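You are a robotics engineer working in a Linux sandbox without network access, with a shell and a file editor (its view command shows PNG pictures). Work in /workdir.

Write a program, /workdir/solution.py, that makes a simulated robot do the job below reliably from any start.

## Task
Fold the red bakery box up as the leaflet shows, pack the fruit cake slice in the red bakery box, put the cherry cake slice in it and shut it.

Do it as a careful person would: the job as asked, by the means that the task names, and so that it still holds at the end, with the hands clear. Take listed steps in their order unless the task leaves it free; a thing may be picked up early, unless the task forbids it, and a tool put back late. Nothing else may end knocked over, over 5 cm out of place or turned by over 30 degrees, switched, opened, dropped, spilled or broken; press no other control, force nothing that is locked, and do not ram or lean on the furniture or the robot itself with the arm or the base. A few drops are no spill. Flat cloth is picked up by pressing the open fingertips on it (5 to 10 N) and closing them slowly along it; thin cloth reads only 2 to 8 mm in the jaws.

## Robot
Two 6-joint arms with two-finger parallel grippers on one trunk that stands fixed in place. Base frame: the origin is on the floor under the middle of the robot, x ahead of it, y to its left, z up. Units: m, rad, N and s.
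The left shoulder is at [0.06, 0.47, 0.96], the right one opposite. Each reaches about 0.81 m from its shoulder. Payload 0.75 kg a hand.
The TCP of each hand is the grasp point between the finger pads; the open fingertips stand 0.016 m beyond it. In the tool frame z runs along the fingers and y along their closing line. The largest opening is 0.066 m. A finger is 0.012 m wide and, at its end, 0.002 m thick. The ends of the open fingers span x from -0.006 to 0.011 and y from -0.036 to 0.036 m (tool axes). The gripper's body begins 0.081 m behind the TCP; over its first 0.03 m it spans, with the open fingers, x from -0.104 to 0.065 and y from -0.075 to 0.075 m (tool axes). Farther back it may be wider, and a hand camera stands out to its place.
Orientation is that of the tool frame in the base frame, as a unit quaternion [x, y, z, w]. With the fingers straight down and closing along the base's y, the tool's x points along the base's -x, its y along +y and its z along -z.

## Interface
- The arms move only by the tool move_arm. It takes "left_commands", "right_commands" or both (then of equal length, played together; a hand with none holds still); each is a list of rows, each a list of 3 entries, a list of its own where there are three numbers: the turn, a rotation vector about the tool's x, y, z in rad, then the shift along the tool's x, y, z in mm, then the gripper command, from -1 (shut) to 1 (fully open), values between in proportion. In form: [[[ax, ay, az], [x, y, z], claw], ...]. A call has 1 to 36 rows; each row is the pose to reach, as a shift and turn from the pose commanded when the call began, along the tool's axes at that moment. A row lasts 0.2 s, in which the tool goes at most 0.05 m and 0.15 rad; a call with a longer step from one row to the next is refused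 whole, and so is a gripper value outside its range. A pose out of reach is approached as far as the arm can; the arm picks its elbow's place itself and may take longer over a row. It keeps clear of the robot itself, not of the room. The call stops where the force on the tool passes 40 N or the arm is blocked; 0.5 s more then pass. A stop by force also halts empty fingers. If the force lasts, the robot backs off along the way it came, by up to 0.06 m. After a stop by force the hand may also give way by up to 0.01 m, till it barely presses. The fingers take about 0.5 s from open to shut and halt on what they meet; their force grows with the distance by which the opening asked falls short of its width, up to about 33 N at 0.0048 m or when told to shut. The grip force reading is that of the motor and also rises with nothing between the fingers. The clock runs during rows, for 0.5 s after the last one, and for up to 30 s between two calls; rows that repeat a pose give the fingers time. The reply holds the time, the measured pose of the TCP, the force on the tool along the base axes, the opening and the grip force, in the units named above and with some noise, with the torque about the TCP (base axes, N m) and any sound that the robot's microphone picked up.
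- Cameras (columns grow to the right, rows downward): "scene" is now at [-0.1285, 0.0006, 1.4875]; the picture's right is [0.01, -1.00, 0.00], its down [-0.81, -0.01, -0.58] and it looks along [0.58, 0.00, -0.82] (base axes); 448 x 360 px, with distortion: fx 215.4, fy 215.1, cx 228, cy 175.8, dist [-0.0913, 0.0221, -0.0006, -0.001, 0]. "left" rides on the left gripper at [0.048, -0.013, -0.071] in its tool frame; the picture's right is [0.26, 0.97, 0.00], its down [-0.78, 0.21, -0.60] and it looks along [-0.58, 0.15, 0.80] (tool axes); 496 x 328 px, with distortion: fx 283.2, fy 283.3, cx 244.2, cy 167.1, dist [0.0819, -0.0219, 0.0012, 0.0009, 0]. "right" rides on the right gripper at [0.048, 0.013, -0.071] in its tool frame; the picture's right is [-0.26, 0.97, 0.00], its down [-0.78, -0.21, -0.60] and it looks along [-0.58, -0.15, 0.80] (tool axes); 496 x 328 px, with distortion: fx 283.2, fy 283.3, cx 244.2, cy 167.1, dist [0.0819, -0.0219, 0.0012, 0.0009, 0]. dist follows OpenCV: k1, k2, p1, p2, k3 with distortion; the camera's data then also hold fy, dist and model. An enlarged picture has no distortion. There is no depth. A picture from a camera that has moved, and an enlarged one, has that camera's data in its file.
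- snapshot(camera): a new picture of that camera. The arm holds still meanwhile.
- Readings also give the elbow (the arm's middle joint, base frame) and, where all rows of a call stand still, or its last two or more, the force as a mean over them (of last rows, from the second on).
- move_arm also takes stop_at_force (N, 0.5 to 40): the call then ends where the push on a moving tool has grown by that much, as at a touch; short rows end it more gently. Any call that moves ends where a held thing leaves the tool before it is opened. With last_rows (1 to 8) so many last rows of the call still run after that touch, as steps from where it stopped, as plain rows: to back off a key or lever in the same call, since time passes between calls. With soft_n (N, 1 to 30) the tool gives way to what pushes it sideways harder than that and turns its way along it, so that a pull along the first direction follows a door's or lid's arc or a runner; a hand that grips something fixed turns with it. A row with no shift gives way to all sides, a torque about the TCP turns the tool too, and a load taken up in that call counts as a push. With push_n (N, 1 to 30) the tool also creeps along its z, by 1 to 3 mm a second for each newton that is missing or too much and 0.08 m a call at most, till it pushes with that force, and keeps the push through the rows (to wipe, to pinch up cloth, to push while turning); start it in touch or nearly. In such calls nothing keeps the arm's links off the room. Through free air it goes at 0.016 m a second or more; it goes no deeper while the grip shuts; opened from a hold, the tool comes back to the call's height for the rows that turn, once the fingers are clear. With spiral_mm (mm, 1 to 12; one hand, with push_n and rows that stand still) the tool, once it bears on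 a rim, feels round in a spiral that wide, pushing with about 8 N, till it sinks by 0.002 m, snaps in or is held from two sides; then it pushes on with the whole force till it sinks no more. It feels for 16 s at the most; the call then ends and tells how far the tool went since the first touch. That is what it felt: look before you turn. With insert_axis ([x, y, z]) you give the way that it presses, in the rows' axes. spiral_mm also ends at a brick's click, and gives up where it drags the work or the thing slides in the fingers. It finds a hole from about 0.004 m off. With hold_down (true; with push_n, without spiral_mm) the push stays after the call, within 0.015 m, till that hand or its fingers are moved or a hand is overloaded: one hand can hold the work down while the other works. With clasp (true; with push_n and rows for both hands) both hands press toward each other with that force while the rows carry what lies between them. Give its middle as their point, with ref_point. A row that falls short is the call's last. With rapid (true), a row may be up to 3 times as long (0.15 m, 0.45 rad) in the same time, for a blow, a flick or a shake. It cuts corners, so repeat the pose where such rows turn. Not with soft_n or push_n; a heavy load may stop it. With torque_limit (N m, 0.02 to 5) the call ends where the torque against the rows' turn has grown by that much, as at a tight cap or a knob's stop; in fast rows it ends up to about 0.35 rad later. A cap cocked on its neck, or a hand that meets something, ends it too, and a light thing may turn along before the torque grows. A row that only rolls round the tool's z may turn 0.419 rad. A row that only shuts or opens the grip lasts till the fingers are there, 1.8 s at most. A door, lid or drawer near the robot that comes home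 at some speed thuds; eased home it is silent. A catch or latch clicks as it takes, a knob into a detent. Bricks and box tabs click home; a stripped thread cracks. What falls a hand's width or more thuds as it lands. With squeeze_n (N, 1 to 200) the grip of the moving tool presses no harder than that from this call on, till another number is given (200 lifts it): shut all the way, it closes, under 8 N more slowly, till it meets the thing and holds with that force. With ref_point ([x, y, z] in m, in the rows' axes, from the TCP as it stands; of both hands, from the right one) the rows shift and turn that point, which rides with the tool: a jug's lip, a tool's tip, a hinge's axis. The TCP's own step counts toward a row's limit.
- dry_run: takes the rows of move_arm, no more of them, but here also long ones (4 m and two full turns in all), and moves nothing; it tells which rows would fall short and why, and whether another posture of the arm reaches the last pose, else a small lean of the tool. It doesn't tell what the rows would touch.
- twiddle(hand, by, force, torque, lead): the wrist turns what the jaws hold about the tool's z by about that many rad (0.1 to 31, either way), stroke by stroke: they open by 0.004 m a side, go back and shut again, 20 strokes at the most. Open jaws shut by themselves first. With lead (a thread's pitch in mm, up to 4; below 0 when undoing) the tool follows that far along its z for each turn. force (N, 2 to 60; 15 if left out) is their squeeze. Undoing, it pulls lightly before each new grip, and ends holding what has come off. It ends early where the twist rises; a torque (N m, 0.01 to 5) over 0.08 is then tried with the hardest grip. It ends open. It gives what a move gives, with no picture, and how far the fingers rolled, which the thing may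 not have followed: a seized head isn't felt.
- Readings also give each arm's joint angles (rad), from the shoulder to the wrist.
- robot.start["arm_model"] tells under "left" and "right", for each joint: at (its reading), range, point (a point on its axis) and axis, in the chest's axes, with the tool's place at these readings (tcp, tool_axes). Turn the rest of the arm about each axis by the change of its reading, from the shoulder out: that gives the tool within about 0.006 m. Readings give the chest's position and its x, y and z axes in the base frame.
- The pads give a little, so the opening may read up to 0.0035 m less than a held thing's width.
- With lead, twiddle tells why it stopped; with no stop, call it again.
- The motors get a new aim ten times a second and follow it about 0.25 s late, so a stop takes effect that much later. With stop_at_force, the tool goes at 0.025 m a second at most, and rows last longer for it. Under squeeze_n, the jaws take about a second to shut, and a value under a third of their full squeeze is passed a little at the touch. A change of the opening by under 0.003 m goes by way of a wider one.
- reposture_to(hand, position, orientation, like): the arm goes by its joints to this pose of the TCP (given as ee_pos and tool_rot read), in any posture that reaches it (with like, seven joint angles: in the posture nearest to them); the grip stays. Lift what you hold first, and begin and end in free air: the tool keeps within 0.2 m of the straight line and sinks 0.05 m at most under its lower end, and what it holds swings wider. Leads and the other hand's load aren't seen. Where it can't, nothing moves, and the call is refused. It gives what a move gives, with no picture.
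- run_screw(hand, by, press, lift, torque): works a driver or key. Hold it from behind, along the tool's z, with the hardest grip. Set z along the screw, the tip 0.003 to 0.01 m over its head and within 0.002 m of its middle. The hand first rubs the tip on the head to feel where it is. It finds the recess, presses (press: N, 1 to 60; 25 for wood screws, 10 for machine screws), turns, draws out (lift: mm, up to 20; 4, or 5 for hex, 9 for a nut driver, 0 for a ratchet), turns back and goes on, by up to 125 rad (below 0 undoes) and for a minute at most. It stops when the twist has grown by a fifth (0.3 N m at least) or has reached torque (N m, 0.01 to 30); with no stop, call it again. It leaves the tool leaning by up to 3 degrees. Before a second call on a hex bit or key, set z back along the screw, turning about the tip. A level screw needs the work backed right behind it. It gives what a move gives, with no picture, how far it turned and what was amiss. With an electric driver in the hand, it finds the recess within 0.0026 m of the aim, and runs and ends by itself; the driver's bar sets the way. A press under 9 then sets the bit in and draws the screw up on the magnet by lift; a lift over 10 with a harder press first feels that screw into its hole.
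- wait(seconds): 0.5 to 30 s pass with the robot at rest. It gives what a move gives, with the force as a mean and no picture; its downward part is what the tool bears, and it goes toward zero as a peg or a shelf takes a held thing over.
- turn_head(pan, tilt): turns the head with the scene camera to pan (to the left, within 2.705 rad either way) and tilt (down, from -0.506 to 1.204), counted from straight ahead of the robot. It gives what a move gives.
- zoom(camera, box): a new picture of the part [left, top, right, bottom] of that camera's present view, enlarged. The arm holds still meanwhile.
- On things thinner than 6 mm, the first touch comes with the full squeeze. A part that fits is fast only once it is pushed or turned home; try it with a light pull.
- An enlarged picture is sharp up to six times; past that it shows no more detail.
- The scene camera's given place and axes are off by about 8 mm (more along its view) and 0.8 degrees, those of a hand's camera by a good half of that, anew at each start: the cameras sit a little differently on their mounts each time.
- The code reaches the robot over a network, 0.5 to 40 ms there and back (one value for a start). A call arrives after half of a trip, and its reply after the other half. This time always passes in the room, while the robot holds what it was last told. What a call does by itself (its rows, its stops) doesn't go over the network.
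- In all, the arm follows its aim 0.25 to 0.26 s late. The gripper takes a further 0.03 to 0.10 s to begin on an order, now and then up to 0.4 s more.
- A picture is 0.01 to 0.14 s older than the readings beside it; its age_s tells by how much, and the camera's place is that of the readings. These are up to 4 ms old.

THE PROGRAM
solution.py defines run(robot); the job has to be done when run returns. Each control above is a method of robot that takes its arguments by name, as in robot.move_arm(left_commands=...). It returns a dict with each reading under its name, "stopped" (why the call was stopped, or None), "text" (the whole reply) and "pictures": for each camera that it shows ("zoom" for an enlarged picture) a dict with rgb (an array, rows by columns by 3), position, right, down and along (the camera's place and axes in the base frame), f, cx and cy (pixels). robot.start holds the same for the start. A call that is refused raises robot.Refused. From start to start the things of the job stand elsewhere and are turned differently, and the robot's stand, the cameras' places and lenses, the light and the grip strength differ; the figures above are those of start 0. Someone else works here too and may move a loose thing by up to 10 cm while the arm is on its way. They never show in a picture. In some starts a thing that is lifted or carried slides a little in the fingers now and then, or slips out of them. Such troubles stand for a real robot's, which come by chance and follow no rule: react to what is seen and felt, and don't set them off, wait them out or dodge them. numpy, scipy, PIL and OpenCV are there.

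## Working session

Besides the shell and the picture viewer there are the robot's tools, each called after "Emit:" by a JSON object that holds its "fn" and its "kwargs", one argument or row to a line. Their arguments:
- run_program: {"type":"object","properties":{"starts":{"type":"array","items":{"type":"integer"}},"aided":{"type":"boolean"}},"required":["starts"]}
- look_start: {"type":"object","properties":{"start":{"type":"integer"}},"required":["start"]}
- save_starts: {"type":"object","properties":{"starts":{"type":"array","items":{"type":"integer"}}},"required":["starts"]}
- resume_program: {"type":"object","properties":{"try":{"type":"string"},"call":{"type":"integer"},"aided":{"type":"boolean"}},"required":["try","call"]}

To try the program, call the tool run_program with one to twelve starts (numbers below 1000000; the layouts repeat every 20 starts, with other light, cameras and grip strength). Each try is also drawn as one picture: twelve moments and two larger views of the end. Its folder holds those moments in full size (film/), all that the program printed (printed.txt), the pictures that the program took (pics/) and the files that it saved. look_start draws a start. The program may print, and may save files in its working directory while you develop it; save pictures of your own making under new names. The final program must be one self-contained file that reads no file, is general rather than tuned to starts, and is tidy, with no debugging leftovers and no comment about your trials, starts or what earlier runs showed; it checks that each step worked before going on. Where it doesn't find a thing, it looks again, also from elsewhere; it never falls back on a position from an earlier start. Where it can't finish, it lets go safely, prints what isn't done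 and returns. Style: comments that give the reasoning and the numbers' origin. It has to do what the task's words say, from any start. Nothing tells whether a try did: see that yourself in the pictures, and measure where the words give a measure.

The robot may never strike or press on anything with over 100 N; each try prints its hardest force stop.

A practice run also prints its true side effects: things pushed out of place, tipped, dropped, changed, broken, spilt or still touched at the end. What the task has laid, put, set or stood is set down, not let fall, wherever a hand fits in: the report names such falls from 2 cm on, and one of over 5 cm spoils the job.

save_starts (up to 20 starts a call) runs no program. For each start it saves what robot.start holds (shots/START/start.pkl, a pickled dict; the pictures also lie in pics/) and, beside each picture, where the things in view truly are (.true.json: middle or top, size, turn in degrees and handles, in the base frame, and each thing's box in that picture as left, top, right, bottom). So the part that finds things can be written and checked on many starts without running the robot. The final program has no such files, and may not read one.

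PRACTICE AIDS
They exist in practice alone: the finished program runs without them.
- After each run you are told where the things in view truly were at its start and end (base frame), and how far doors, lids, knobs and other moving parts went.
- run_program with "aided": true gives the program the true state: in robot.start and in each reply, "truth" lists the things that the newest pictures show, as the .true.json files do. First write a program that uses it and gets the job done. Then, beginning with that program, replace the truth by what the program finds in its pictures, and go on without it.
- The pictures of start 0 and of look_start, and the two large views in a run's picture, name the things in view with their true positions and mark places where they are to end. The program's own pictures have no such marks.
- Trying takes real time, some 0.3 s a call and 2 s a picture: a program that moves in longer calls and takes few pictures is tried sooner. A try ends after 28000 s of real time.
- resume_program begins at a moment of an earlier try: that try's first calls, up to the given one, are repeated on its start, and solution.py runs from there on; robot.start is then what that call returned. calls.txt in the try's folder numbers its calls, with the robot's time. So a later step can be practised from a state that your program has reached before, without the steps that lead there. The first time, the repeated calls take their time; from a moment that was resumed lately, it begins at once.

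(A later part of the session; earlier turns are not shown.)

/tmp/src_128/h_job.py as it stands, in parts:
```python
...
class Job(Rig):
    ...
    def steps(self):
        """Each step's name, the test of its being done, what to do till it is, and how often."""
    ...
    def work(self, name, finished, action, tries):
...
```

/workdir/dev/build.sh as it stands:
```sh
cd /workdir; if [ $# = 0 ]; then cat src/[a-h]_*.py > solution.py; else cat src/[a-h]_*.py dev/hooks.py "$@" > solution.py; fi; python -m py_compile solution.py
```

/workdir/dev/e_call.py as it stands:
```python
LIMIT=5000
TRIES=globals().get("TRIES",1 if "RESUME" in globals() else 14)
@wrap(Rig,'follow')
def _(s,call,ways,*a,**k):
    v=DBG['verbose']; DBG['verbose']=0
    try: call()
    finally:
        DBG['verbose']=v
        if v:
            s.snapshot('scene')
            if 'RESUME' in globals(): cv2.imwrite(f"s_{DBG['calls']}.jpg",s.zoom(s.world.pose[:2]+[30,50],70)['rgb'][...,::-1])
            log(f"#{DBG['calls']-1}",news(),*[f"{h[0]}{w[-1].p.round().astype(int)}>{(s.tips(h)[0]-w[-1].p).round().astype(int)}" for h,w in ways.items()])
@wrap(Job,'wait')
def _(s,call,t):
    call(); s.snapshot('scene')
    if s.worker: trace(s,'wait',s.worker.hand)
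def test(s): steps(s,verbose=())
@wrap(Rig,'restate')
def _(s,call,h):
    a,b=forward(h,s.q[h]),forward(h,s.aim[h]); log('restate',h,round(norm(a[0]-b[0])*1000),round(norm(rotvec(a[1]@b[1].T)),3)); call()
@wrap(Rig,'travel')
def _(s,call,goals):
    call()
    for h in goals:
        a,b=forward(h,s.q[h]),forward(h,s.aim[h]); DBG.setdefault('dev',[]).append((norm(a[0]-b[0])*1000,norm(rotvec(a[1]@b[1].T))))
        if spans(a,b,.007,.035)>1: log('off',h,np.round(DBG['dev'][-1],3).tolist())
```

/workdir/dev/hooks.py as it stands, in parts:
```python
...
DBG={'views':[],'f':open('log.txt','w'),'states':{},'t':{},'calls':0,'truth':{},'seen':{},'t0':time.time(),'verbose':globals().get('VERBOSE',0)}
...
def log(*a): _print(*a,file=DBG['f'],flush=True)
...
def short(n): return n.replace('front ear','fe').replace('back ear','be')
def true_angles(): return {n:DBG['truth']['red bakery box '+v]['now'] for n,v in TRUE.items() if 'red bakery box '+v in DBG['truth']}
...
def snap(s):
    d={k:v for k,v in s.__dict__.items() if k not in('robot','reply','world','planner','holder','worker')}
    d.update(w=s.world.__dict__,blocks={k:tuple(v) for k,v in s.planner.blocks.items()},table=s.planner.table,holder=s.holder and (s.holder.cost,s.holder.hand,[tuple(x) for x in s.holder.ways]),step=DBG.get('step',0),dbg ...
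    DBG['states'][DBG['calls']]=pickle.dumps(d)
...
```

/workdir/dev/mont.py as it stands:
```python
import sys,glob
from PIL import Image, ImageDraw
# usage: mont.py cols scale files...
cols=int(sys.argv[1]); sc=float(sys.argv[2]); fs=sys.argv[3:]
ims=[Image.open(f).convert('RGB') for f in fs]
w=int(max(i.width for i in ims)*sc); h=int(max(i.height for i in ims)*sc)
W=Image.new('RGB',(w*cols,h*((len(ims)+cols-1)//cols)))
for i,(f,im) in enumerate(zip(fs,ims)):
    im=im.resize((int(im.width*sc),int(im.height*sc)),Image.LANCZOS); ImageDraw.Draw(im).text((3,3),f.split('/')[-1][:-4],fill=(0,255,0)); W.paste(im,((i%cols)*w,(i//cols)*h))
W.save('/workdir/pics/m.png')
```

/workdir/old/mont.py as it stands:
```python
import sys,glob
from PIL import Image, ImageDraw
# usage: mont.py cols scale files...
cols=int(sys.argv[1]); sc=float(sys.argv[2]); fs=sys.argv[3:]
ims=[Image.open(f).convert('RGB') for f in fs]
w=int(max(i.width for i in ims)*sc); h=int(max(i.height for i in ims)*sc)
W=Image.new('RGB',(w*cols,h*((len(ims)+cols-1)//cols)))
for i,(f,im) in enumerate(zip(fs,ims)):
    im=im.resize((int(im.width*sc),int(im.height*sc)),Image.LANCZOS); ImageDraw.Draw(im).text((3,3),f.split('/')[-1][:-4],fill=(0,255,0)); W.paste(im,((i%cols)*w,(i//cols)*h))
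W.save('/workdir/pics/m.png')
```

View /workdir/pics/m.png

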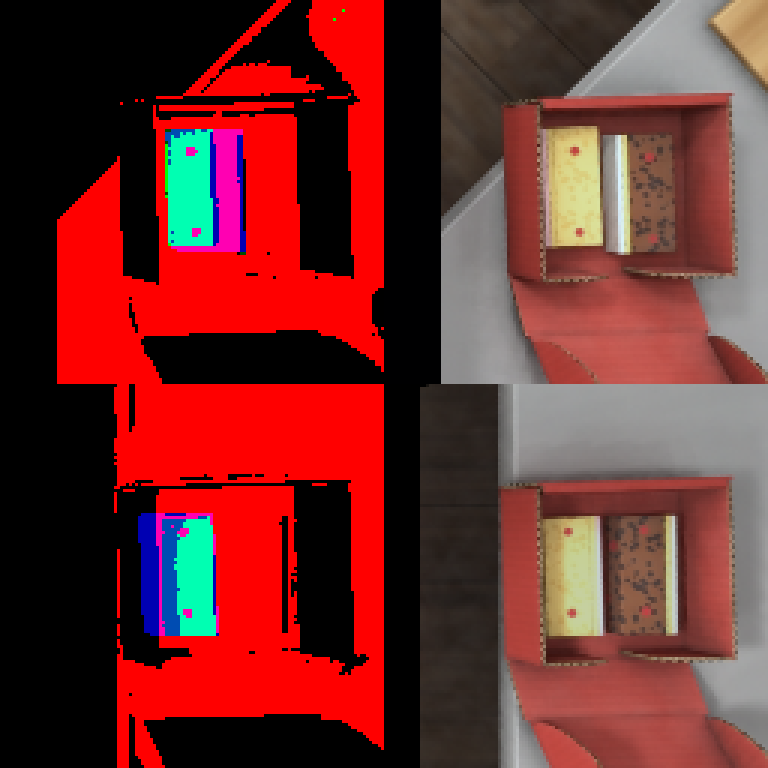

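```bash
cd /workdir; P=runs/128_start3006/pics; python dev/mont.py 4 0.9 $P/238*.png $P/267*.png $P/268*.png $P/270*.png $P/276*.png $P/282*.png $P/303*.png $P/304*.png $P/310*.png $P/315*.png $P/351*.png $P/352*.png
```

```text
(no output)
```

View /workdir/pics/m.png

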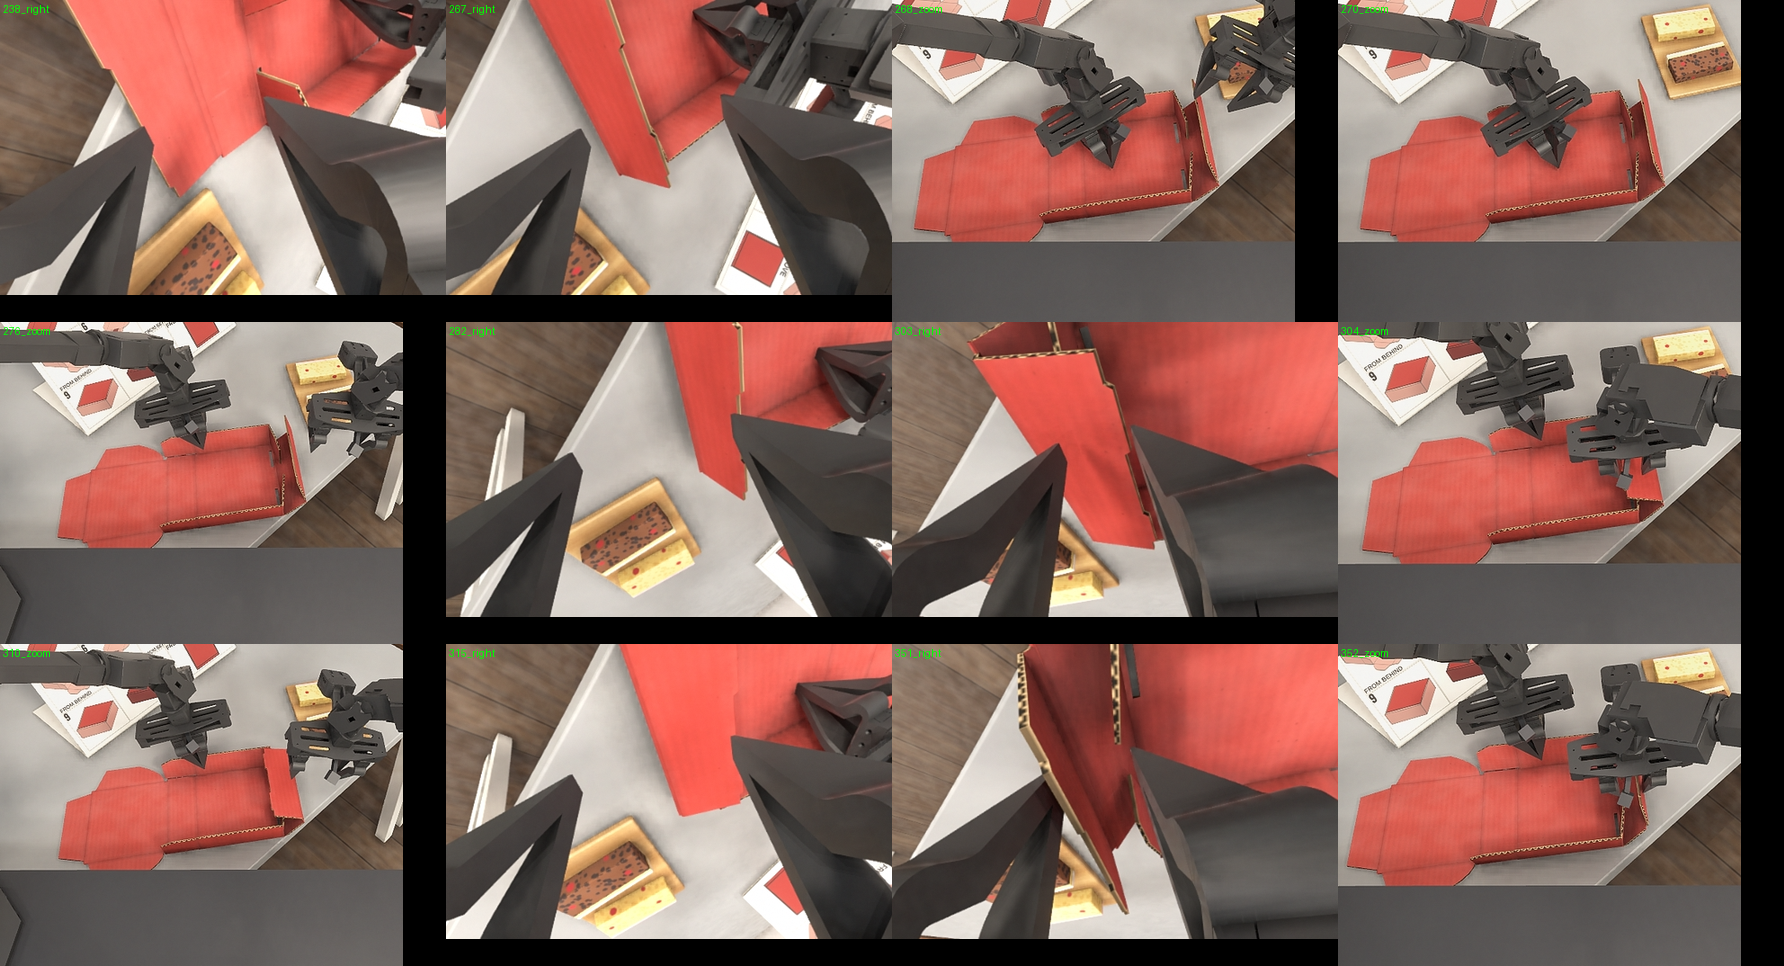

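```bash
cd /workdir; cat > dev/e_front.py <<'EOF'
LIMIT=1500
def test(s):
    global TRIES
    for i,(name,fin,act,tries) in enumerate(s.steps()):
        if i<DBG.get('step',0): continue
        def action(): snap(s); act()
        DBG['step']=i; DBG['verbose']='front wall' in name
        s.work(name,fin,action,min(tries,3) if 'locking' in name else tries); log(f"== {name} #{DBG['calls']} t{s.reply['time_s']:.0f} real {time.time()-DBG['t0']:.0f}")
        if 'locking' in name: break
def news():
    old=DBG['seen']; new={k:v for k,v in true_angles().items() if abs(v-old.get(k,0))>(.9 if DBG['verbose'] and k in('top','inner','front') else 2.4)}; old.update(new); out=' '.join(f'{short(k)}={v:.0f}' for k,v in new.items())
    b=DBG['truth'].get('red bakery box')
    if b:
        v=np.r_[np.array(b['centre'])*1000-[0,0,740],b['yaw'],b['tilt']]
        if np.abs(v-old.get('box',999)).max()>2.5: old['box']=v; out+=' <%.0f %.0f z%.0f %.0f t%.0f>'%tuple(v)
    return out
EOF
sh dev/build.sh dev/e_call.py dev/e_front.py
```

```text
(no output)
```

Emit:
{"fn": "run_program", "kwargs": {
  "starts": [3006,3013,3026,3033,3046,3053],
  "aided": true
}}

```text
start 3006: the program ran to its end; ended at 384 s after 402 calls; force stops 1, the hardest at 40 N; side effects: none; picture: runs/129_start3006/film.png
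truly, at the start (base frame, m): red bakery box middle [0.375, 0.222, 0.741], turned 29.0 degrees; fruit cake slice middle [0.521, -0.076, 0.76], turned -72.0 degrees; red bakery box inside top [0.374, 0.224, 0.743], turned 29.0 degrees; cherry cake slice middle [0.608, -0.053, 0.76], turned -79.0 degrees; red bakery box right side middle [0.464, 0.272, 0.741], turned to -0.0 degrees (shut 90.0, open 0.0); red bakery box back wall middle [0.326, 0.309, 0.741], turned to -0.0 degrees (shut 90.0, open 0.0); red bakery box right back ear middle [0.415, 0.359, 0.741], turned to 0.0 degrees (shut 90.0, open 0.0); red bakery box front wall middle [0.424, 0.135, 0.741], turned to -0.0 degrees (shut 90.0, open 0.0); red bakery box right front ear middle [0.513, 0.185, 0.741], turned to -0.0 degrees (shut 90.0, open 0.0); red bakery box left side middle [0.286, 0.172, 0.741], turned to -0.0 degrees (shut 90.0, open 0.0); red bakery box left front ear middle [0.336, 0.085, 0.741], turned to -0.0 degrees (shut 90.0, open 0.0); red bakery box wall top middle [0.439, 0.11, 0.741], turned to -0.0 degrees (shut 90.0, open 0.0); red bakery box left back ear middle [0.238, 0.258, 0.741], turned to 0.0 degrees (shut 90.0, open 0.0); red bakery box lid middle [0.28, 0.391, 0.741], turned to 0.0 degrees (shut 90.0, open 0.0); red bakery box right lid wing middle [0.358, 0.439, 0.741], turned to 0.0 degrees (shut 90.0, open 0.0); red bakery box leaflet middle [0.673, 0.347, 0.873], turned -39.0 degrees
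truly, at the end (base frame, m): red bakery box middle [0.355, 0.073, 0.742], turned 3.0 degrees; fruit cake slice middle [0.521, -0.076, 0.76], turned -72.0 degrees; red bakery box inside top [0.355, 0.075, 0.743], turned 3.0 degrees; cherry cake slice middle [0.608, -0.053, 0.76], turned -79.0 degrees; red bakery box lid flap middle [0.343, 0.357, 0.742], turned to 0.0 degrees (shut 90.0, open 0.0); red bakery box lid middle [0.347, 0.268, 0.741], turned to 0.0 degrees (shut 90.0, open 0.0); red bakery box right lid wing middle [0.438, 0.275, 0.742], turned to 0.3 degrees (shut 90.0, open 0.0); red bakery box left lid wing middle [0.256, 0.267, 0.742], turned to 0.1 degrees (shut 90.0, open 0.0); red bakery box right back ear middle [0.429, 0.176, 0.767], turned to -1.0 degrees (shut 90.0, open 0.0); red bakery box leaflet middle [0.673, 0.347, 0.873], turned -39.0 degrees; red bakery box left back ear middle [0.274, 0.169, 0.767], turned to -0.2 degrees (shut 90.0, open 0.0); red bakery box back wall middle [0.351, 0.173, 0.742], turned to -0.1 degrees (shut 90.0, open 0.0)
truly, parts that move: red bakery box right side turns from 90 (shut) to 0 (open) degrees: -0 at the start, -0 to 135.7 on the way, 88.9 at the end; red bakery box back wall turns from 90 (shut) to 0 (open) degrees: -0 at the start, -0.5 to 2.4 on the way, -0.1 at the end; red bakery box right back ear turns from 90 (shut) to 0 (open) degrees: 0 at the start, -2.5 to 0.1 on the way, -1 at the end; red bakery box front wall turns from 90 (shut) to 0 (open) degrees: -0 at the start, -0.1 to 92.5 on the way, 89.5 at the end; red bakery box right front ear turns from 90 (shut) to 0 (open) degrees: -0 at the start, -2.5 to 138.7 on the way, 89.6 at the end; red bakery box left side turns from 90 (shut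) to 0 (open) degrees: -0 at the start, -0 to 139.9 on the way, 88.9 at the end; red bakery box left front ear turns from 90 (shut) to 0 (open) degrees: -0 at the start, -10.9 to 136.6 on the way, 89.6 at the end; red bakery box wall top turns from 90 (shut) to 0 (open) degrees: -0 at the start, -0.1 to 95.5 on the way, 83.4 at the end

start 3013: the program ran to its end; ended at 568 s after 585 calls; force stops 0; side effects: none; picture: runs/129_start3013/film.png
truly, at the start (base frame, m): red bakery box middle [0.422, 0.218, 0.741], turned 63.0 degrees; fruit cake slice middle [0.517, -0.119, 0.76], turned -27.0 degrees; red bakery box inside top [0.421, 0.219, 0.743], turned 63.0 degrees; cherry cake slice middle [0.562, -0.041, 0.76], turned -34.0 degrees; red bakery box back wall middle [0.334, 0.264, 0.741], turned to -0.0 degrees (shut 90.0, open 0.0); red bakery box right side middle [0.469, 0.309, 0.741], turned to -0.0 degrees (shut 90.0, open 0.0); red bakery box right back ear middle [0.381, 0.355, 0.741], turned to 0.0 degrees (shut 90.0, open 0.0); red bakery box left side middle [0.375, 0.128, 0.741], turned to -0.0 degrees (shut 90.0, open 0.0); red bakery box left back ear middle [0.287, 0.174, 0.741], turned to 0.0 degrees (shut 90.0, open 0.0); red bakery box front wall middle [0.511, 0.173, 0.741], turned to -0.0 degrees (shut 90.0, open 0.0); red bakery box lid middle [0.25, 0.308, 0.741], turned to 0.0 degrees (shut 90.0, open 0.0); red bakery box right front ear middle [0.558, 0.263, 0.741], turned to -0.0 degrees (shut 90.0, open 0.0); red bakery box wall top middle [0.537, 0.159, 0.741], turned to -0.0 degrees (shut 90.0, open 0.0); red bakery box right lid wing middle [0.289, 0.39, 0.741], turned to 0.0 degrees (shut 90.0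, open 0.0); red bakery box left front ear middle [0.464, 0.082, 0.741], turned to -0.0 degrees (shut 90.0, open 0.0); red bakery box left lid wing middle [0.205, 0.228, 0.741], turned to 0.0 degrees (shut 90.0, open 0.0)
truly, at the end (base frame, m): red bakery box middle [0.358, 0.109, 0.742], turned 5.0 degrees; fruit cake slice middle [0.517, -0.119, 0.76], turned -27.0 degrees; red bakery box inside top [0.358, 0.11, 0.743], turned 5.0 degrees; cherry cake slice middle [0.562, -0.041, 0.76], turned -34.0 degrees; red bakery box right side middle [0.438, 0.116, 0.767], turned to 81.7 degrees (shut 90.0, open 0.0); red bakery box right back ear middle [0.429, 0.214, 0.767], turned to -0.2 degrees (shut 90.0, open 0.0); red bakery box right front ear middle [0.416, 0.038, 0.771], turned to 81.0 degrees (shut 90.0, open 0.0); red bakery box inner wall middle [0.367, 0.006, 0.812], turned to 47.6 degrees (shut 90.0, open 0.0); red bakery box front wall middle [0.366, 0.019, 0.762], turned to 52.0 degrees (shut 90.0, open 0.0); red bakery box wall top middle [0.367, 0.001, 0.785], turned to 4.1 degrees (shut 90.0, open 0.0); red bakery box back wall middle [0.349, 0.208, 0.742], turned to -0.0 degrees (shut 90.0, open 0.0); red bakery box left front ear middle [0.304, 0.025, 0.776], turned to 75.0 degrees (shut 90.0, open 0.0); red bakery box left side middle [0.272, 0.101, 0.765], turned to 67.0 degrees (shut 90.0, open 0.0); red bakery box left back ear middle [0.263, 0.2, 0.765], turned to 0.2 degrees (shut 90.0, open 0.0); red bakery box right lid wing middle [0.431, 0.313, 0.742], turned to 1.3 degrees (shut 90.0, open 0.0); red bakery box lid middle [0.341, 0.302, 0.741], turned to 0.0 degrees (shut 90.0, open 0.0)
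truly, parts that move: red bakery box back wall turns from 90 (shut) to 0 (open) degrees: -0 at the start, -0.1 to 1 on the way, -0 at the end; red bakery box right side turns from 90 (shut) to 0 (open) degrees: -0 at the start, -0 to 140.4 on the way, 81.7 at the end; red bakery box right back ear turns from 90 (shut) to 0 (open) degrees: 0 at the start, -11.9 to 0.1 on the way, -0.2 at the end; red bakery box left side turns from 90 (shut) to 0 (open) degrees: -0 at the start, -0 to 129.1 on the way, 67 at the end; red bakery box left back ear turns from 90 (shut) to 0 (open) degrees: 0 at the start, 0 to 0.3 on the way, 0.2 at the end; red bakery box front wall turns from 90 (shut) to 0 (open) degrees: -0 at the start, -0 to 91.6 on the way, 52 at the end; red bakery box lid turns from 90 (shut) to 0 (open) degrees: 0 at the start, -0.2 to 0.1 on the way, 0 at the end; red bakery box right front ear turns from 90 (shut) to 0 (open) degrees: -0 at the start, -12 to 133.3 on the way, 81 at the end

start 3026: the program ran to its end; ended at 427 s after 459 calls; force stops 1, the hardest at 40 N; side effects: sb box is still touched; picture: runs/129_start3026/film.png
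truly, at the start (base frame, m): red bakery box middle [0.375, 0.222, 0.741], turned 29.0 degrees; fruit cake slice middle [0.521, -0.076, 0.76], turned -72.0 degrees; red bakery box inside top [0.374, 0.224, 0.743], turned 29.0 degrees; cherry cake slice middle [0.608, -0.053, 0.76], turned -79.0 degrees; red bakery box left side middle [0.286, 0.172, 0.741], turned to -0.0 degrees (shut 90.0, open 0.0); red bakery box front wall middle [0.424, 0.135, 0.741], turned to -0.0 degrees (shut 90.0, open 0.0); red bakery box back wall middle [0.326, 0.309, 0.741], turned to -0.0 degrees (shut 90.0, open 0.0); red bakery box right side middle [0.464, 0.272, 0.741], turned to -0.0 degrees (shut 90.0, open 0.0); red bakery box wall top middle [0.439, 0.11, 0.741], turned to -0.0 degrees (shut 90.0, open 0.0); red bakery box left front ear middle [0.336, 0.085, 0.741], turned to -0.0 degrees (shut 90.0, open 0.0); red bakery box left back ear middle [0.238, 0.258, 0.741], turned to 0.0 degrees (shut 90.0, open 0.0); red bakery box inner wall middle [0.453, 0.085, 0.741], turned to 0.0 degrees (shut 90.0, open 0.0); red bakery box right front ear middle [0.513, 0.185, 0.741], turned to -0.0 degrees (shut 90.0, open 0.0); red bakery box right back ear middle [0.415, 0.359, 0.741], turned to 0.0 degrees (shut 90.0, open 0.0); red bakery box lid middle [0.28, 0.391, 0.741], turned to 0.0 degrees (shut 90.0, open 0.0); red bakery box left lid wing middle [0.199, 0.349, 0.741], turned to 0.0 degrees (shut 90.0, open 0.0)
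truly, at the end (base frame, m): red bakery box middle [0.346, 0.091, 0.741], turned 10.0 degrees; fruit cake slice middle [0.521, -0.076, 0.76], turned -72.0 degrees; red bakery box inside top [0.345, 0.092, 0.743], turned 10.0 degrees; cherry cake slice middle [0.608, -0.053, 0.76], turned -79.0 degrees; red bakery box left front ear middle [0.31, 0.013, 0.768], turned to 89.6 degrees (shut 90.0, open 0.0); red bakery box front wall middle [0.358, 0.017, 0.767], turned to 89.7 degrees (shut 90.0, open 0.0); red bakery box inner wall middle [0.357, 0.025, 0.77], turned to 108.2 degrees (shut 90.0, open 0.0); red bakery box wall top middle [0.357, 0.021, 0.794], turned to 69.7 degrees (shut 90.0, open 0.0); red bakery box right side middle [0.422, 0.103, 0.767], turned to 88.3 degrees (shut 90.0, open 0.0); red bakery box right back ear middle [0.406, 0.201, 0.767], turned to -1.0 degrees (shut 90.0, open 0.0); red bakery box back wall middle [0.329, 0.189, 0.741], turned to 0.1 degrees (shut 90.0, open 0.0); red bakery box left side middle [0.269, 0.078, 0.767], turned to 88.3 degrees (shut 90.0, open 0.0); red bakery box right front ear middle [0.405, 0.029, 0.768], turned to 89.6 degrees (shut 90.0, open 0.0); red bakery box left back ear middle [0.252, 0.176, 0.767], turned to -1.1 degrees (shut 90.0, open 0.0); red bakery box lid middle [0.313, 0.282, 0.742], turned to -0.1 degrees (shut 90.0, open 0.0); red bakery box right lid wing middle [0.403, 0.3, 0.742], turned to 0.2 degrees (shut 90.0, open 0.0)
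truly, parts that move: red bakery box left side turns from 90 (shut) to 0 (open) degrees: -0 at the start, -0 to 135 on the way, 88.3 at the end; red bakery box front wall turns from 90 (shut) to 0 (open) degrees: -0 at the start, -0.1 to 92.7 on the way, 89.7 at the end; red bakery box back wall turns from 90 (shut) to 0 (open) degrees: -0 at the start, -0.7 to 1 on the way, 0.1 at the end; red bakery box right side turns from 90 (shut) to 0 (open) degrees: -0 at the start, -0 to 135 on the way, 88.3 at the end; red bakery box wall top turns from 90 (shut) to 0 (open) degrees: -0 at the start, -0 to 97.1 on the way, 69.7 at the end; red bakery box left front ear turns from 90 (shut) to 0 (open) degrees: -0 at the start, -1.4 to 134.5 on the way, 89.6 at the end; red bakery box left back ear turns from 90 (shut) to 0 (open) degrees: 0 at the start, -1.3 to 0.2 on the way, -1.1 at the end; red bakery box inner wall turns from 90 (shut) to 0 (open) degrees: 0 at the start, 0 to 111.4 on the way, 108.2 at the end
raising sideR: stopped in row 2 (left hand): the force on the tool passed its limit at 40

start 3033: the program ran to its end; ended at 386 s after 385 calls; force stops 0; side effects: none; picture: runs/129_start3033/film.png
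truly, at the start (base frame, m): red bakery box middle [0.422, 0.218, 0.741], turned 63.0 degrees; fruit cake slice middle [0.517, -0.119, 0.76], turned -27.0 degrees; red bakery box inside top [0.421, 0.219, 0.743], turned 63.0 degrees; cherry cake slice middle [0.562, -0.041, 0.76], turned -34.0 degrees; red bakery box right back ear middle [0.381, 0.355, 0.741], turned to 0.0 degrees (shut 90.0, open 0.0); red bakery box right side middle [0.469, 0.309, 0.741], turned to -0.0 degrees (shut 90.0, open 0.0); red bakery box back wall middle [0.334, 0.264, 0.741], turned to -0.0 degrees (shut 90.0, open 0.0); red bakery box right lid wing middle [0.289, 0.39, 0.741], turned to 0.0 degrees (shut 90.0, open 0.0); red bakery box leaflet middle [0.669, 0.343, 0.873], turned -46.0 degrees; red bakery box right front ear middle [0.558, 0.263, 0.741], turned to -0.0 degrees (shut 90.0, open 0.0); red bakery box lid middle [0.25, 0.308, 0.741], turned to 0.0 degrees (shut 90.0, open 0.0); red bakery box front wall middle [0.511, 0.173, 0.741], turned to -0.0 degrees (shut 90.0, open 0.0); red bakery box left back ear middle [0.287, 0.174, 0.741], turned to 0.0 degrees (shut 90.0, open 0.0); red bakery box left side middle [0.375, 0.128, 0.741], turned to -0.0 degrees (shut 90.0, open 0.0); red bakery box wall top middle [0.537, 0.159, 0.741], turned to -0.0 degrees (shut 90.0, open 0.0); red bakery box left lid wing middle [0.205, 0.228, 0.741], turned to 0.0 degrees (shut 90.0, open 0.0)
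truly, at the end (base frame, m): red bakery box middle [0.384, 0.088, 0.742], turned 10.0 degrees; fruit cake slice middle [0.517, -0.119, 0.76], turned -27.0 degrees; red bakery box inside top [0.384, 0.089, 0.743], turned 10.0 degrees; cherry cake slice middle [0.562, -0.041, 0.76], turned -34.0 degrees; red bakery box lid flap middle [0.335, 0.367, 0.742], turned to 0.0 degrees (shut 90.0, open 0.0); red bakery box lid middle [0.351, 0.279, 0.741], turned to 0.0 degrees (shut 90.0, open 0.0); red bakery box right lid wing middle [0.44, 0.298, 0.742], turned to 0.2 degrees (shut 90.0, open 0.0); red bakery box right back ear middle [0.442, 0.198, 0.767], turned to -0.2 degrees (shut 90.0, open 0.0); red bakery box left lid wing middle [0.26, 0.266, 0.742], turned to 0.3 degrees (shut 90.0, open 0.0); red bakery box leaflet middle [0.669, 0.343, 0.873], turned -46.0 degrees; red bakery box left back ear middle [0.291, 0.172, 0.767], turned to -0.0 degrees (shut 90.0, open 0.0); red bakery box back wall middle [0.367, 0.186, 0.742], turned to -0.0 degrees (shut 90.0, open 0.0)
truly, parts that move: red bakery box right back ear turns from 90 (shut) to 0 (open) degrees: 0 at the start, -11.9 to 0.1 on the way, -0.2 at the end; red bakery box right side turns from 90 (shut) to 0 (open) degrees: -0 at the start, -0 to 140.4 on the way, 91.5 at the end; red bakery box back wall turns from 90 (shut) to 0 (open) degrees: -0 at the start, -1 to 1.1 on the way, -0 at the end; red bakery box right lid wing turns from 90 (shut) to 0 (open) degrees: 0 at the start, 0 to 0.2 on the way, 0.2 at the end; red bakery box right front ear turns from 90 (shut) to 0 (open) degrees: -0 at the start, -11.9 to 137.2 on the way, 89.6 at the end; red bakery box lid turns from 90 (shut) to 0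 (open) degrees: 0 at the start, -0.1 to 0.1 on the way, 0 at the end; red bakery box front wall turns from 90 (shut) to 0 (open) degrees: -0 at the start, -0.1 to 90.5 on the way, 89.5 at the end; red bakery box left back ear turns from 90 (shut) to 0 (open) degrees: 0 at the start, -11.7 to 0.2 on the way, -0 at the end

start 3046: the program ran to its end; ended at 366 s after 375 calls; force stops 0; side effects: none; picture: runs/129_start3046/film.png
truly, at the start (base frame, m): red bakery box middle [0.375, 0.222, 0.741], turned 29.0 degrees; fruit cake slice middle [0.521, -0.076, 0.76], turned -72.0 degrees; red bakery box inside top [0.374, 0.224, 0.743], turned 29.0 degrees; cherry cake slice middle [0.608, -0.053, 0.76], turned -79.0 degrees; red bakery box left side middle [0.286, 0.172, 0.741], turned to -0.0 degrees (shut 90.0, open 0.0); red bakery box left front ear middle [0.336, 0.085, 0.741], turned to -0.0 degrees (shut 90.0, open 0.0); red bakery box left back ear middle [0.238, 0.258, 0.741], turned to 0.0 degrees (shut 90.0, open 0.0); red bakery box inner wall middle [0.453, 0.085, 0.741], turned to 0.0 degrees (shut 90.0, open 0.0); red bakery box front wall middle [0.424, 0.135, 0.741], turned to -0.0 degrees (shut 90.0, open 0.0); red bakery box back wall middle [0.326, 0.309, 0.741], turned to -0.0 degrees (shut 90.0, open 0.0); red bakery box wall top middle [0.439, 0.11, 0.741], turned to -0.0 degrees (shut 90.0, open 0.0); serving board middle [0.565, -0.065, 0.745], turned -75.0 degrees; red bakery box right side middle [0.464, 0.272, 0.741], turned to -0.0 degrees (shut 90.0, open 0.0); red bakery box left lid wing middle [0.199, 0.349, 0.741], turned to 0.0 degrees (shut 90.0, open 0.0); red bakery box right front ear middle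 [0.513, 0.185, 0.741], turned to -0.0 degrees (shut 90.0, open 0.0); red bakery box right back ear middle [0.415, 0.359, 0.741], turned to 0.0 degrees (shut 90.0, open 0.0)
truly, at the end (base frame, m): red bakery box middle [0.349, 0.077, 0.742], turned 9.0 degrees; fruit cake slice middle [0.521, -0.076, 0.76], turned -72.0 degrees; red bakery box inside top [0.349, 0.079, 0.743], turned 9.0 degrees; cherry cake slice middle [0.608, -0.053, 0.76], turned -79.0 degrees; red bakery box lid flap middle [0.303, 0.357, 0.742], turned to 0.0 degrees (shut 90.0, open 0.0); red bakery box right lid wing middle [0.407, 0.287, 0.742], turned to 0.1 degrees (shut 90.0, open 0.0); red bakery box lid middle [0.317, 0.269, 0.741], turned to 0.0 degrees (shut 90.0, open 0.0); red bakery box right back ear middle [0.409, 0.188, 0.767], turned to -1.0 degrees (shut 90.0, open 0.0); red bakery box leaflet middle [0.673, 0.347, 0.873], turned -39.0 degrees; red bakery box left lid wing middle [0.227, 0.257, 0.742], turned to 0.1 degrees (shut 90.0, open 0.0); red bakery box back wall middle [0.333, 0.176, 0.742], turned to -0.0 degrees (shut 90.0, open 0.0); red bakery box left back ear middle [0.257, 0.162, 0.767], turned to -0.4 degrees (shut 90.0, open 0.0)
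truly, parts that move: red bakery box left side turns from 90 (shut) to 0 (open) degrees: -0 at the start, -0 to 138.2 on the way, 89 at the end; red bakery box left front ear turns from 90 (shut) to 0 (open) degrees: -0 at the start, -7.3 to 139.4 on the way, 89.6 at the end; red bakery box left back ear turns from 90 (shut) to 0 (open) degrees: 0 at the start, -7.3 to 0.3 on the way, -0.4 at the end; red bakery box inner wall turns from 90 (shut) to 0 (open) degrees: 0 at the start, 0 to 111.1 on the way, 92.9 at the end; red bakery box front wall turns from 90 (shut) to 0 (open) degrees: -0 at the start, -0.2 to 92.3 on the way, 89.5 at the end; red bakery box back wall turns from 90 (shut) to 0 (open) degrees: -0 at the start, -1.1 to 1.8 on the way, -0 at the end; red bakery box wall top turns from 90 (shut) to 0 (open) degrees: -0 at the start, -0.1 to 100.1 on the way, 86.2 at the end; red bakery box right side turns from 90 (shut) to 0 (open) degrees: -0 at the start, -0 to 135.8 on the way, 89 at the end

start 3053: the program ran to its end; ended at 435 s after 444 calls; force stops 1, the hardest at 40 N; side effects: none; picture: runs/129_start3053/film.png
truly, at the start (base frame, m): red bakery box middle [0.422, 0.218, 0.741], turned 63.0 degrees; fruit cake slice middle [0.517, -0.119, 0.76], turned -27.0 degrees; red bakery box inside top [0.421, 0.219, 0.743], turned 63.0 degrees; cherry cake slice middle [0.562, -0.042, 0.76], turned -34.0 degrees; red bakery box left back ear middle [0.287, 0.173, 0.741], turned to 0.0 degrees (shut 90.0, open 0.0); red bakery box left side middle [0.375, 0.128, 0.741], turned to -0.0 degrees (shut 90.0, open 0.0); red bakery box back wall middle [0.334, 0.264, 0.741], turned to -0.0 degrees (shut 90.0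, open 0.0); red bakery box left lid wing middle [0.205, 0.228, 0.741], turned to 0.0 degrees (shut 90.0, open 0.0); red bakery box lid middle [0.25, 0.308, 0.741], turned to 0.0 degrees (shut 90.0, open 0.0); red bakery box left front ear middle [0.464, 0.082, 0.741], turned to -0.0 degrees (shut 90.0, open 0.0); red bakery box right back ear middle [0.381, 0.355, 0.741], turned to 0.0 degrees (shut 90.0, open 0.0); red bakery box front wall middle [0.511, 0.173, 0.741], turned to -0.0 degrees (shut 90.0, open 0.0); red bakery box right side middle [0.469, 0.309, 0.741], turned to -0.0 degrees (shut 90.0, open 0.0); red bakery box right lid wing middle [0.289, 0.39, 0.741], turned to 0.0 degrees (shut 90.0, open 0.0); red bakery box lid flap middle [0.17, 0.349, 0.741], turned to 0.0 degrees (shut 90.0, open 0.0); red bakery box wall top middle [0.537, 0.159, 0.741], turned to -0.0 degrees (shut 90.0, open 0.0)
truly, at the end (base frame, m): red bakery box middle [0.375, 0.066, 0.741], turned 9.0 degrees; fruit cake slice middle [0.517, -0.119, 0.76], turned -27.0 degrees; red bakery box inside top [0.374, 0.068, 0.743], turned 9.0 degrees; cherry cake slice middle [0.562, -0.042, 0.76], turned -34.0 degrees; red bakery box lid flap middle [0.329, 0.347, 0.742], turned to 0.0 degrees (shut 90.0, open 0.0); red bakery box right lid wing middle [0.433, 0.276, 0.742], turned to 0.1 degrees (shut 90.0, open 0.0); red bakery box lid middle [0.343, 0.258, 0.741], turned to -0.0 degrees (shut 90.0, open 0.0); red bakery box right back ear middle [0.435, 0.177, 0.767], turned to -0.3 degrees (shut 90.0, open 0.0); red bakery box left lid wing middle [0.252, 0.246, 0.742], turned to 0.1 degrees (shut 90.0, open 0.0); red bakery box leaflet middle [0.669, 0.343, 0.873], turned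 -46.0 degrees; red bakery box left back ear middle [0.282, 0.152, 0.767], turned to -0.2 degrees (shut 90.0, open 0.0); red bakery box back wall middle [0.358, 0.165, 0.741], turned to -0.0 degrees (shut 90.0, open 0.0)
truly, parts that move: red bakery box left back ear turns from 90 (shut) to 0 (open) degrees: 0 at the start, -11.6 to 0.6 on the way, -0.2 at the end; red bakery box left side turns from 90 (shut) to 0 (open) degrees: -0 at the start, -0 to 140.2 on the way, 88.8 at the end; red bakery box back wall turns from 90 (shut) to 0 (open) degrees: -0 at the start, -0.1 to 2.4 on the way, -0 at the end; red bakery box left lid wing turns from 90 (shut) to 0 (open) degrees: 0 at the start, 0 to 0.1 on the way, 0.1 at the end; red bakery box lid turns from 90 (shut) to 0 (open) degrees: 0 at the start, -0.3 to 2.1 on the way, -0 at the end; red bakery box left front ear turns from 90 (shut) to 0 (open) degrees: -0 at the start, -11.6 to 137.2 on the way, 89.6 at the end; red bakery box right back ear turns from 90 (shut) to 0 (open) degrees: 0 at the start, -10.4 to 0.1 on the way, -0.3 at the end; red bakery box front wall turns from 90 (shut) to 0 (open) degrees: -0 at the start, -0.1 to 92.3 on the way, 89.5 at the end
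raising the front wall: stopped in row 4 (right hand): the force on the tool passed its li
```

```bash
cd /workdir; f=runs/129_start3013/log.txt; grep -n "^==\|measured\|>>\|!!" $f | cut -c1-170; awk '/== folding front earL/{p=1} p' $f | grep -v "^off\|restate" | cut -c1-130 | tail -n +60 | head -120
```

```text
1:== finding the box #12 t11 real 14
4:#39 t40 measured sideR 7(9) [418. 212.  62.] sideR=9 <418 211 z2 62 t0>
8:#72 t75 measured sideR 82(82) [361. 140.  58.] sideR=82 feR=-0 beR=-0
9:== raising sideR #72 t75 real 98
12:#100 t107 measured sideL 8(9) [366. 149.  58.] sideL=9 <366 148 z1 58 t0>
15:#126 t137 measured sideL 76(75) [366. 147.  58.] sideL=75
16:== raising sideL #126 t137 real 177
20:#155 t177 measured sideR 82(82) feR 75(77) [336. 103.   5.] sideR=82 feR=77
21:== folding front earR #155 t177 real 230
26:#181 t217 measured sideL 74(75) feL 75(75) [365. 100.   4.] sideL=75 feL=75
27:== folding front earL #181 t217 real 285
43:#218 t239 measured front -0(-0) top 0(0) inner 1(0) [366. 100.   5.] 
57:#248 t255 measured front -0(-0) top 0(0) inner 0(0) [366. 100.   5.] 
71:#278 t276 measured front 1(0) top -0(2) inner -0(-1) [367. 100.   5.] 
85:#308 t296 measured front 7(8) top 2(2) inner 2(0) [367. 100.   5.] 
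118:#381 t376 measured front 38(39) top 29(49) inner 29(4) [368.  98.   5.] 
119:== raising the front wall #381 t376 real 592
144:!! 432 stopped in row 1 (right hand): the held thing left the tool; the commanded pose is now the measured one
157:#458 t448 measured front 49(51) top 27(8) inner 27(45) [363. 101.   5.] front=51
187:#522 t513 measured front 49(52) top 47(23) inner 47(69) [362.  99.   6.] 
195:!! 539 stopped in row 1 (right hand): the held thing left the tool; the commanded pose is now the measured one
218:#585 t568 measured front 49(52) top 28(4) inner 28(48) [357. 108.   5.] front=52
#308 plan r2.4/g12/az90t40[0,-169,23] l0.7/g24/az-150t12[0,30,4] 41s
#309  l[ 0  0 73]>[ 1  0 -1]
#315  l[ 2 31 16]>[-2  1 -1]
#317  l[ 0 30  4]>[-2  4 -1]
#320  r[   0 -169   35]>[-2  0 -5]
#323  r[   0 -169   23]>[-3  0 -6]
#325  r[   0 -165   23]>[ 0 -1 -5]
#327  r[   0 -162   23]>[ 0 -1 -4]
#329  r[   0 -159   23]>[ 0 -1 -3]
#331  r[   0 -158   23]>[ 0 -1 -4]
#333  r[   0 -156   23]>[ 0 -1 -4]
#335  r[   0 -155   23]>[ 0 -1 -3]
#337  r[   0 -153   23]>[ 1 -1 -3]
#339 front=14 top=4 inner=1 r[   0 -150   40]>[ 2  0 -1]
#341 front=27 top=9 inner=6 r[   0 -135   70]>[ 1  0 -1]
#343 front=40 top=10 inner=7 r[   0 -118   89]>[ 1 -1 -2]
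#345 front=41 top=9 inner=6 r[   0 -124   73]>[-1 -1 -4]
#347 front=42 top=5 inner=2 r[  0 -98  41]>[ 1 -2 -5]
#349 top=4 r[   0 -101   38]>[-1 -1 -6]
#351 front=32 top=7 inner=5 r[   0 -115   25]>[-2 -1 -6]
#353 front=24 top=18 inner=12 r[   0 -120   18]>[-1 -1 -4]
#355 front=13 top=38 r[   0 -124   11]>[-1 -1 -4]
#357 front=2 top=60 r[   0 -125    3]>[-1 -2 -5]
#359 front=3 top=80 inner=7 r[   0 -125    3]>[-2  2 -3]
#361 top=86 r[   0 -125    3]>[-2  2 -3]
#364 wait top=87 r[  -2 -123    0] F[ -3 -17   8] w2.2
#365 front=8 top=78 inner=4 r[   0 -125    3]>[-2  3  1]
#367 front=7 top=48 r[   0 -145    3]>[-1  0  0]
#369 front=10 r[   0 -132   47]>[ 0 -1 -3]
#371 sideR=77 sideL=72 feR=91 feL=96 front=74 top=72 inner=6 r[  0 -42  80]>[ 0 -2 -4]
#374 wait  r[  0 -43  76] F[ -8 -11   4] w58.0
#375 feR=77 feL=75 front=39 top=49 inner=4 r[   0 -114  128]>[ 0 -1 -3]
#381 t376 measured front 38(39) top 29(49) inner 29(4) [368.  98.   5.] 
== raising the front wall #381 t376 real 592
#381 plan r2.3/g20/az63t22[-35,-88,68] l0.4/g32/az0t0[76,25,27] 0s
#382  <368 97 z1 5 t0> l[13 37 73]>[-2  1 -1]
#388  l[76 25 27]>[-2  0 -3]
#390 grip sideR=88 feR=83 front=34 <364 96 z1 5 t0> l[74 25 23] F[ 2 -2  7] w2.2
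#391  l[76 25 27]>[-3  0 -4]
#394  r[ -35 -163   63]>[ 0 -1 -6]
#396 sideL=80 feR=90 feL=120 front=88 top=74 inner=10 r[-35 -62  42]>[1 3 2]
#398 sideL=92 feL=125 front=91 top=84 inner=11 r[-35 -60  29]>[1 3 3]
#400 front=89 inner=13 r[-35 -60  29]>[1 6 6]
#402 feL=123 inner=14 r[-35 -63  21]>[ 2  8 12]
#404 front=90 top=50 inner=58 r[-35 -63  21]>[ 1  7 12]
#406 feL=118 top=54 inner=54 <364 92 z1 7 t0> r[-35 -63  21]>[1 6 9]
#408 feL=113 top=34 inner=80 r[-35 -63  21]>[1 4 8]
#410 top=37 inner=78 r[-35 -63  21]>[1 4 5]
#412 feR=95 top=29 inner=88 r[-35 -63  21]>[1 3 5]
#414 feR=90 feL=110 top=32 inner=86 <363 89 z1 8 t0> r[-35 -65  18]>[-1  5  5]
#416 feR=97 top=24 inner=96 r[-35 -65  18]>[-1  5  5]
#418 sideL=89 feR=89 feL=89 front=78 top=39 inner=86 r[-35 -65  18]>[-1  3 -1]
#420 front=80 top=22 inner=105 r[-35 -65  18]>[-1  2 -1]
#422 sideL=74 feL=80 front=61 top=39 inner=52 r[-35 -65  18]>[-2 -1 -8]
#424 front=60 top=6 inner=87 <363 92 z2 7 t0> r[-35 -65  18]>[-2 -2 -9]
#426 sideL=72 front=68 top=25 inner=52 r[-35 -71  18]>[ -3  -3 -11]
#428 feL=87 front=83 top=7 inner=36 r[-35 -71  18]>[-2 -4 -9]
#430 front=79 top=18 inner=34 r[-35 -71  18]>[-2 -4 -9]
!! 432 stopped in row 1 (right hand): the held thing left the tool; the commanded pose is now the measured one
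#435 front=87 top=4 inner=23 <363 95 z1 5 t0> r[-35 -71  18]>[-3 -2 -5]
#437 grip  r[-38 -73  13] F[2 2 6] w8.0
#438 sideL=70 front=88 top=3 inner=24 r[-35 -71  18]>[-3 -2 -4]
#440 feL=91 front=90 top=-1 r[-35 -71  18]>[-3  0 -4]
#442 top=-2 inner=23 r[-35 -71  18]>[-2  0 -1]
#444 top=-1 inner=19 r[-35 -71  18]>[-2  0 -1]
#446 top=-7 inner=18 r[-35 -71  18]>[-3  0 -2]
#448 feL=79 front=65 top=7 inner=41 r[-35 -71  68]>[ 1 -1  3]
#450 sideR=82 feR=83 feL=76 front=59 top=8 inner=45 <363 100 z1 5 t0> l[76 25 92]>[-1 -1  1]
#453 wait front=58 r[-33 -70  74] F[ 2  4 -6] w29.8
#458 t448 measured front 49(51) top 27(8) inner 27(45) [363. 101.   5.] front=51
#458 plan r2.2/g15/az63t22[-35,-90,70] l0.4/g31/az0t0[76,25,27] 0s
#463  l[76 25 27]>[1 0 0]
#465 grip sideR=89 feR=86 front=50 l[76 24 26] F[0 0 7] w2.0
#466  l[76 25 27]>[-1 -1 -1]
#469  r[ -35 -150   70]>[-1 -1 -2]
#471 feR=90 feL=107 front=88 top=18 inner=61 r[-35 -62  42]>[1 7 9]
#473 sideL=72 feR=117 feL=114 front=92 top=22 inner=58 r[-35 -60  29]>[ 1  8 18]
#475 feR=101 top=14 inner=68 r[-35 -60  29]>[ 1 13 20]
#477 feR=117 top=20 inner=64 r[-35 -63  21]>[ 1 15 25]
#479 sideL=79 feR=109 feL=117 top=10 inner=82 r[-35 -63  21]>[ 2 10 23]
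#481 feR=90 front=90 top=24 inner=70 r[-35 -63  21]>[ 2 11 20]
#483 sideL=83 top=15 inner=84 r[-35 -63  21]>[ 2 10 20]
#485 feL=121 top=29 inner=72 r[-35 -65  18]>[ 2 13 20]
#487 sideL=92 feR=96 feL=114 top=9 inner=105 r[-35 -65  18]>[ 2 10 18]
#489 feR=90 front=89 top=26 inner=89 r[-35 -65  18]>[ 3 10 17]
#491 front=90 top=10 inner=104 r[-35 -65  18]>[ 3 10 17]
#493 sideL=89 feL=89 front=87 top=35 inner=111 r[-35 -65  18]>[1 2 0]
#495 front=88 top=39 inner=115 r[-35 -65  18]>[ 0  1 -1]
#497 front=90 top=46 inner=118 r[-35 -71  18]>[-3  1 -3]
#499 front=91 top=53 inner=123 r[-35 -71  18]>[-3  1 -4]
#501 grip top=57 inner=122 r[-39 -70  14] F[-1 -4  3] w8.7
#502 top=60 inner=120 <360 99 z2 6 t1> r[-35 -71  18]>[-4  1 -4]
#504  r[-35 -71  18]>[-5  1 -3]
#506  r[-35 -71  18]>[-5  2 -2]
#508  r[-35 -71  18]>[-6  2 -2]
#510  r[-35 -71  18]>[-4  2 -5]
#512 sideL=75 feL=78 front=56 top=24 inner=73 r[-35 -71  68]>[1 1 1]
#514 sideR=82 feR=81 front=52 top=23 inner=69 l[76 25 92]>[1 1 1]
#517 wait  r[-33 -69  72] F[ 2  5 -6] w29.7
#522 t513 measured front 49(52) top 47(23) inner 47(69) [362.  99.   6.] 
#522 plan r2.1/g15/az63t22[-35,-79,46] l0.4/g31/az0t0[76,25,27] 0s
#527  l[76 25 27]>[ 0  1 -1]
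#529 grip sideR=89 feR=86 feL=76 front=51 l[75 26 25] F[ 1 -2  9] w1.8
#530  l[76 25 27]>[-2  0 -1]
#533  r[ -35 -110   76]>[ 0  0 -1]
#535 sideL=73 front=56 r[-35 -64  33]>[-1 -3 -6]
#537 front=54 r[-35 -60  29]>[-3 -4 -9]
!! 539 stopped in row 1 (right hand): the held thing left the tool; the commanded pose is now the measured one
#542 sideL=70 front=61 top=12 r[-35 -60  29]>[-3 -5 -9]
#544 front=52 r[-35 -63  21]>[ -5  -6 -11]
#546 front=55 top=7 inner=76 r[-35 -63  21]>[ -5  -7 -11]
#548 front=54 top=12 inner=69 r[-35 -65  18]>[-2 -5 -8]
#550 front=55 top=8 inner=74 r[-35 -65  18]>[-2 -6 -8]
#552 top=12 inner=69 r[-35 -65  18]>[-2 -4 -7]
#554 front=56 top=6 inner=75 r[-35 -65  18]>[-2 -4 -7]
#556 front=55 top=12 inner=69 r[-35 -65  18]>[-2 -4 -8]
#558 front=56 top=6 inner=75 r[-35 -65  18]>[-2 -4 -8]
#560 feL=80 front=68 top=15 inner=70 r[-35 -71  18]>[-2 -2 -7]
#562 feR=89 feL=87 front=84 top=1 inner=35 r[-35 -71  18]>[-1 -4 -6]
#564 grip sideL=67 front=88 top=-0 inner=26 r[-36 -73  14] F[4 4 1] w6.9
```

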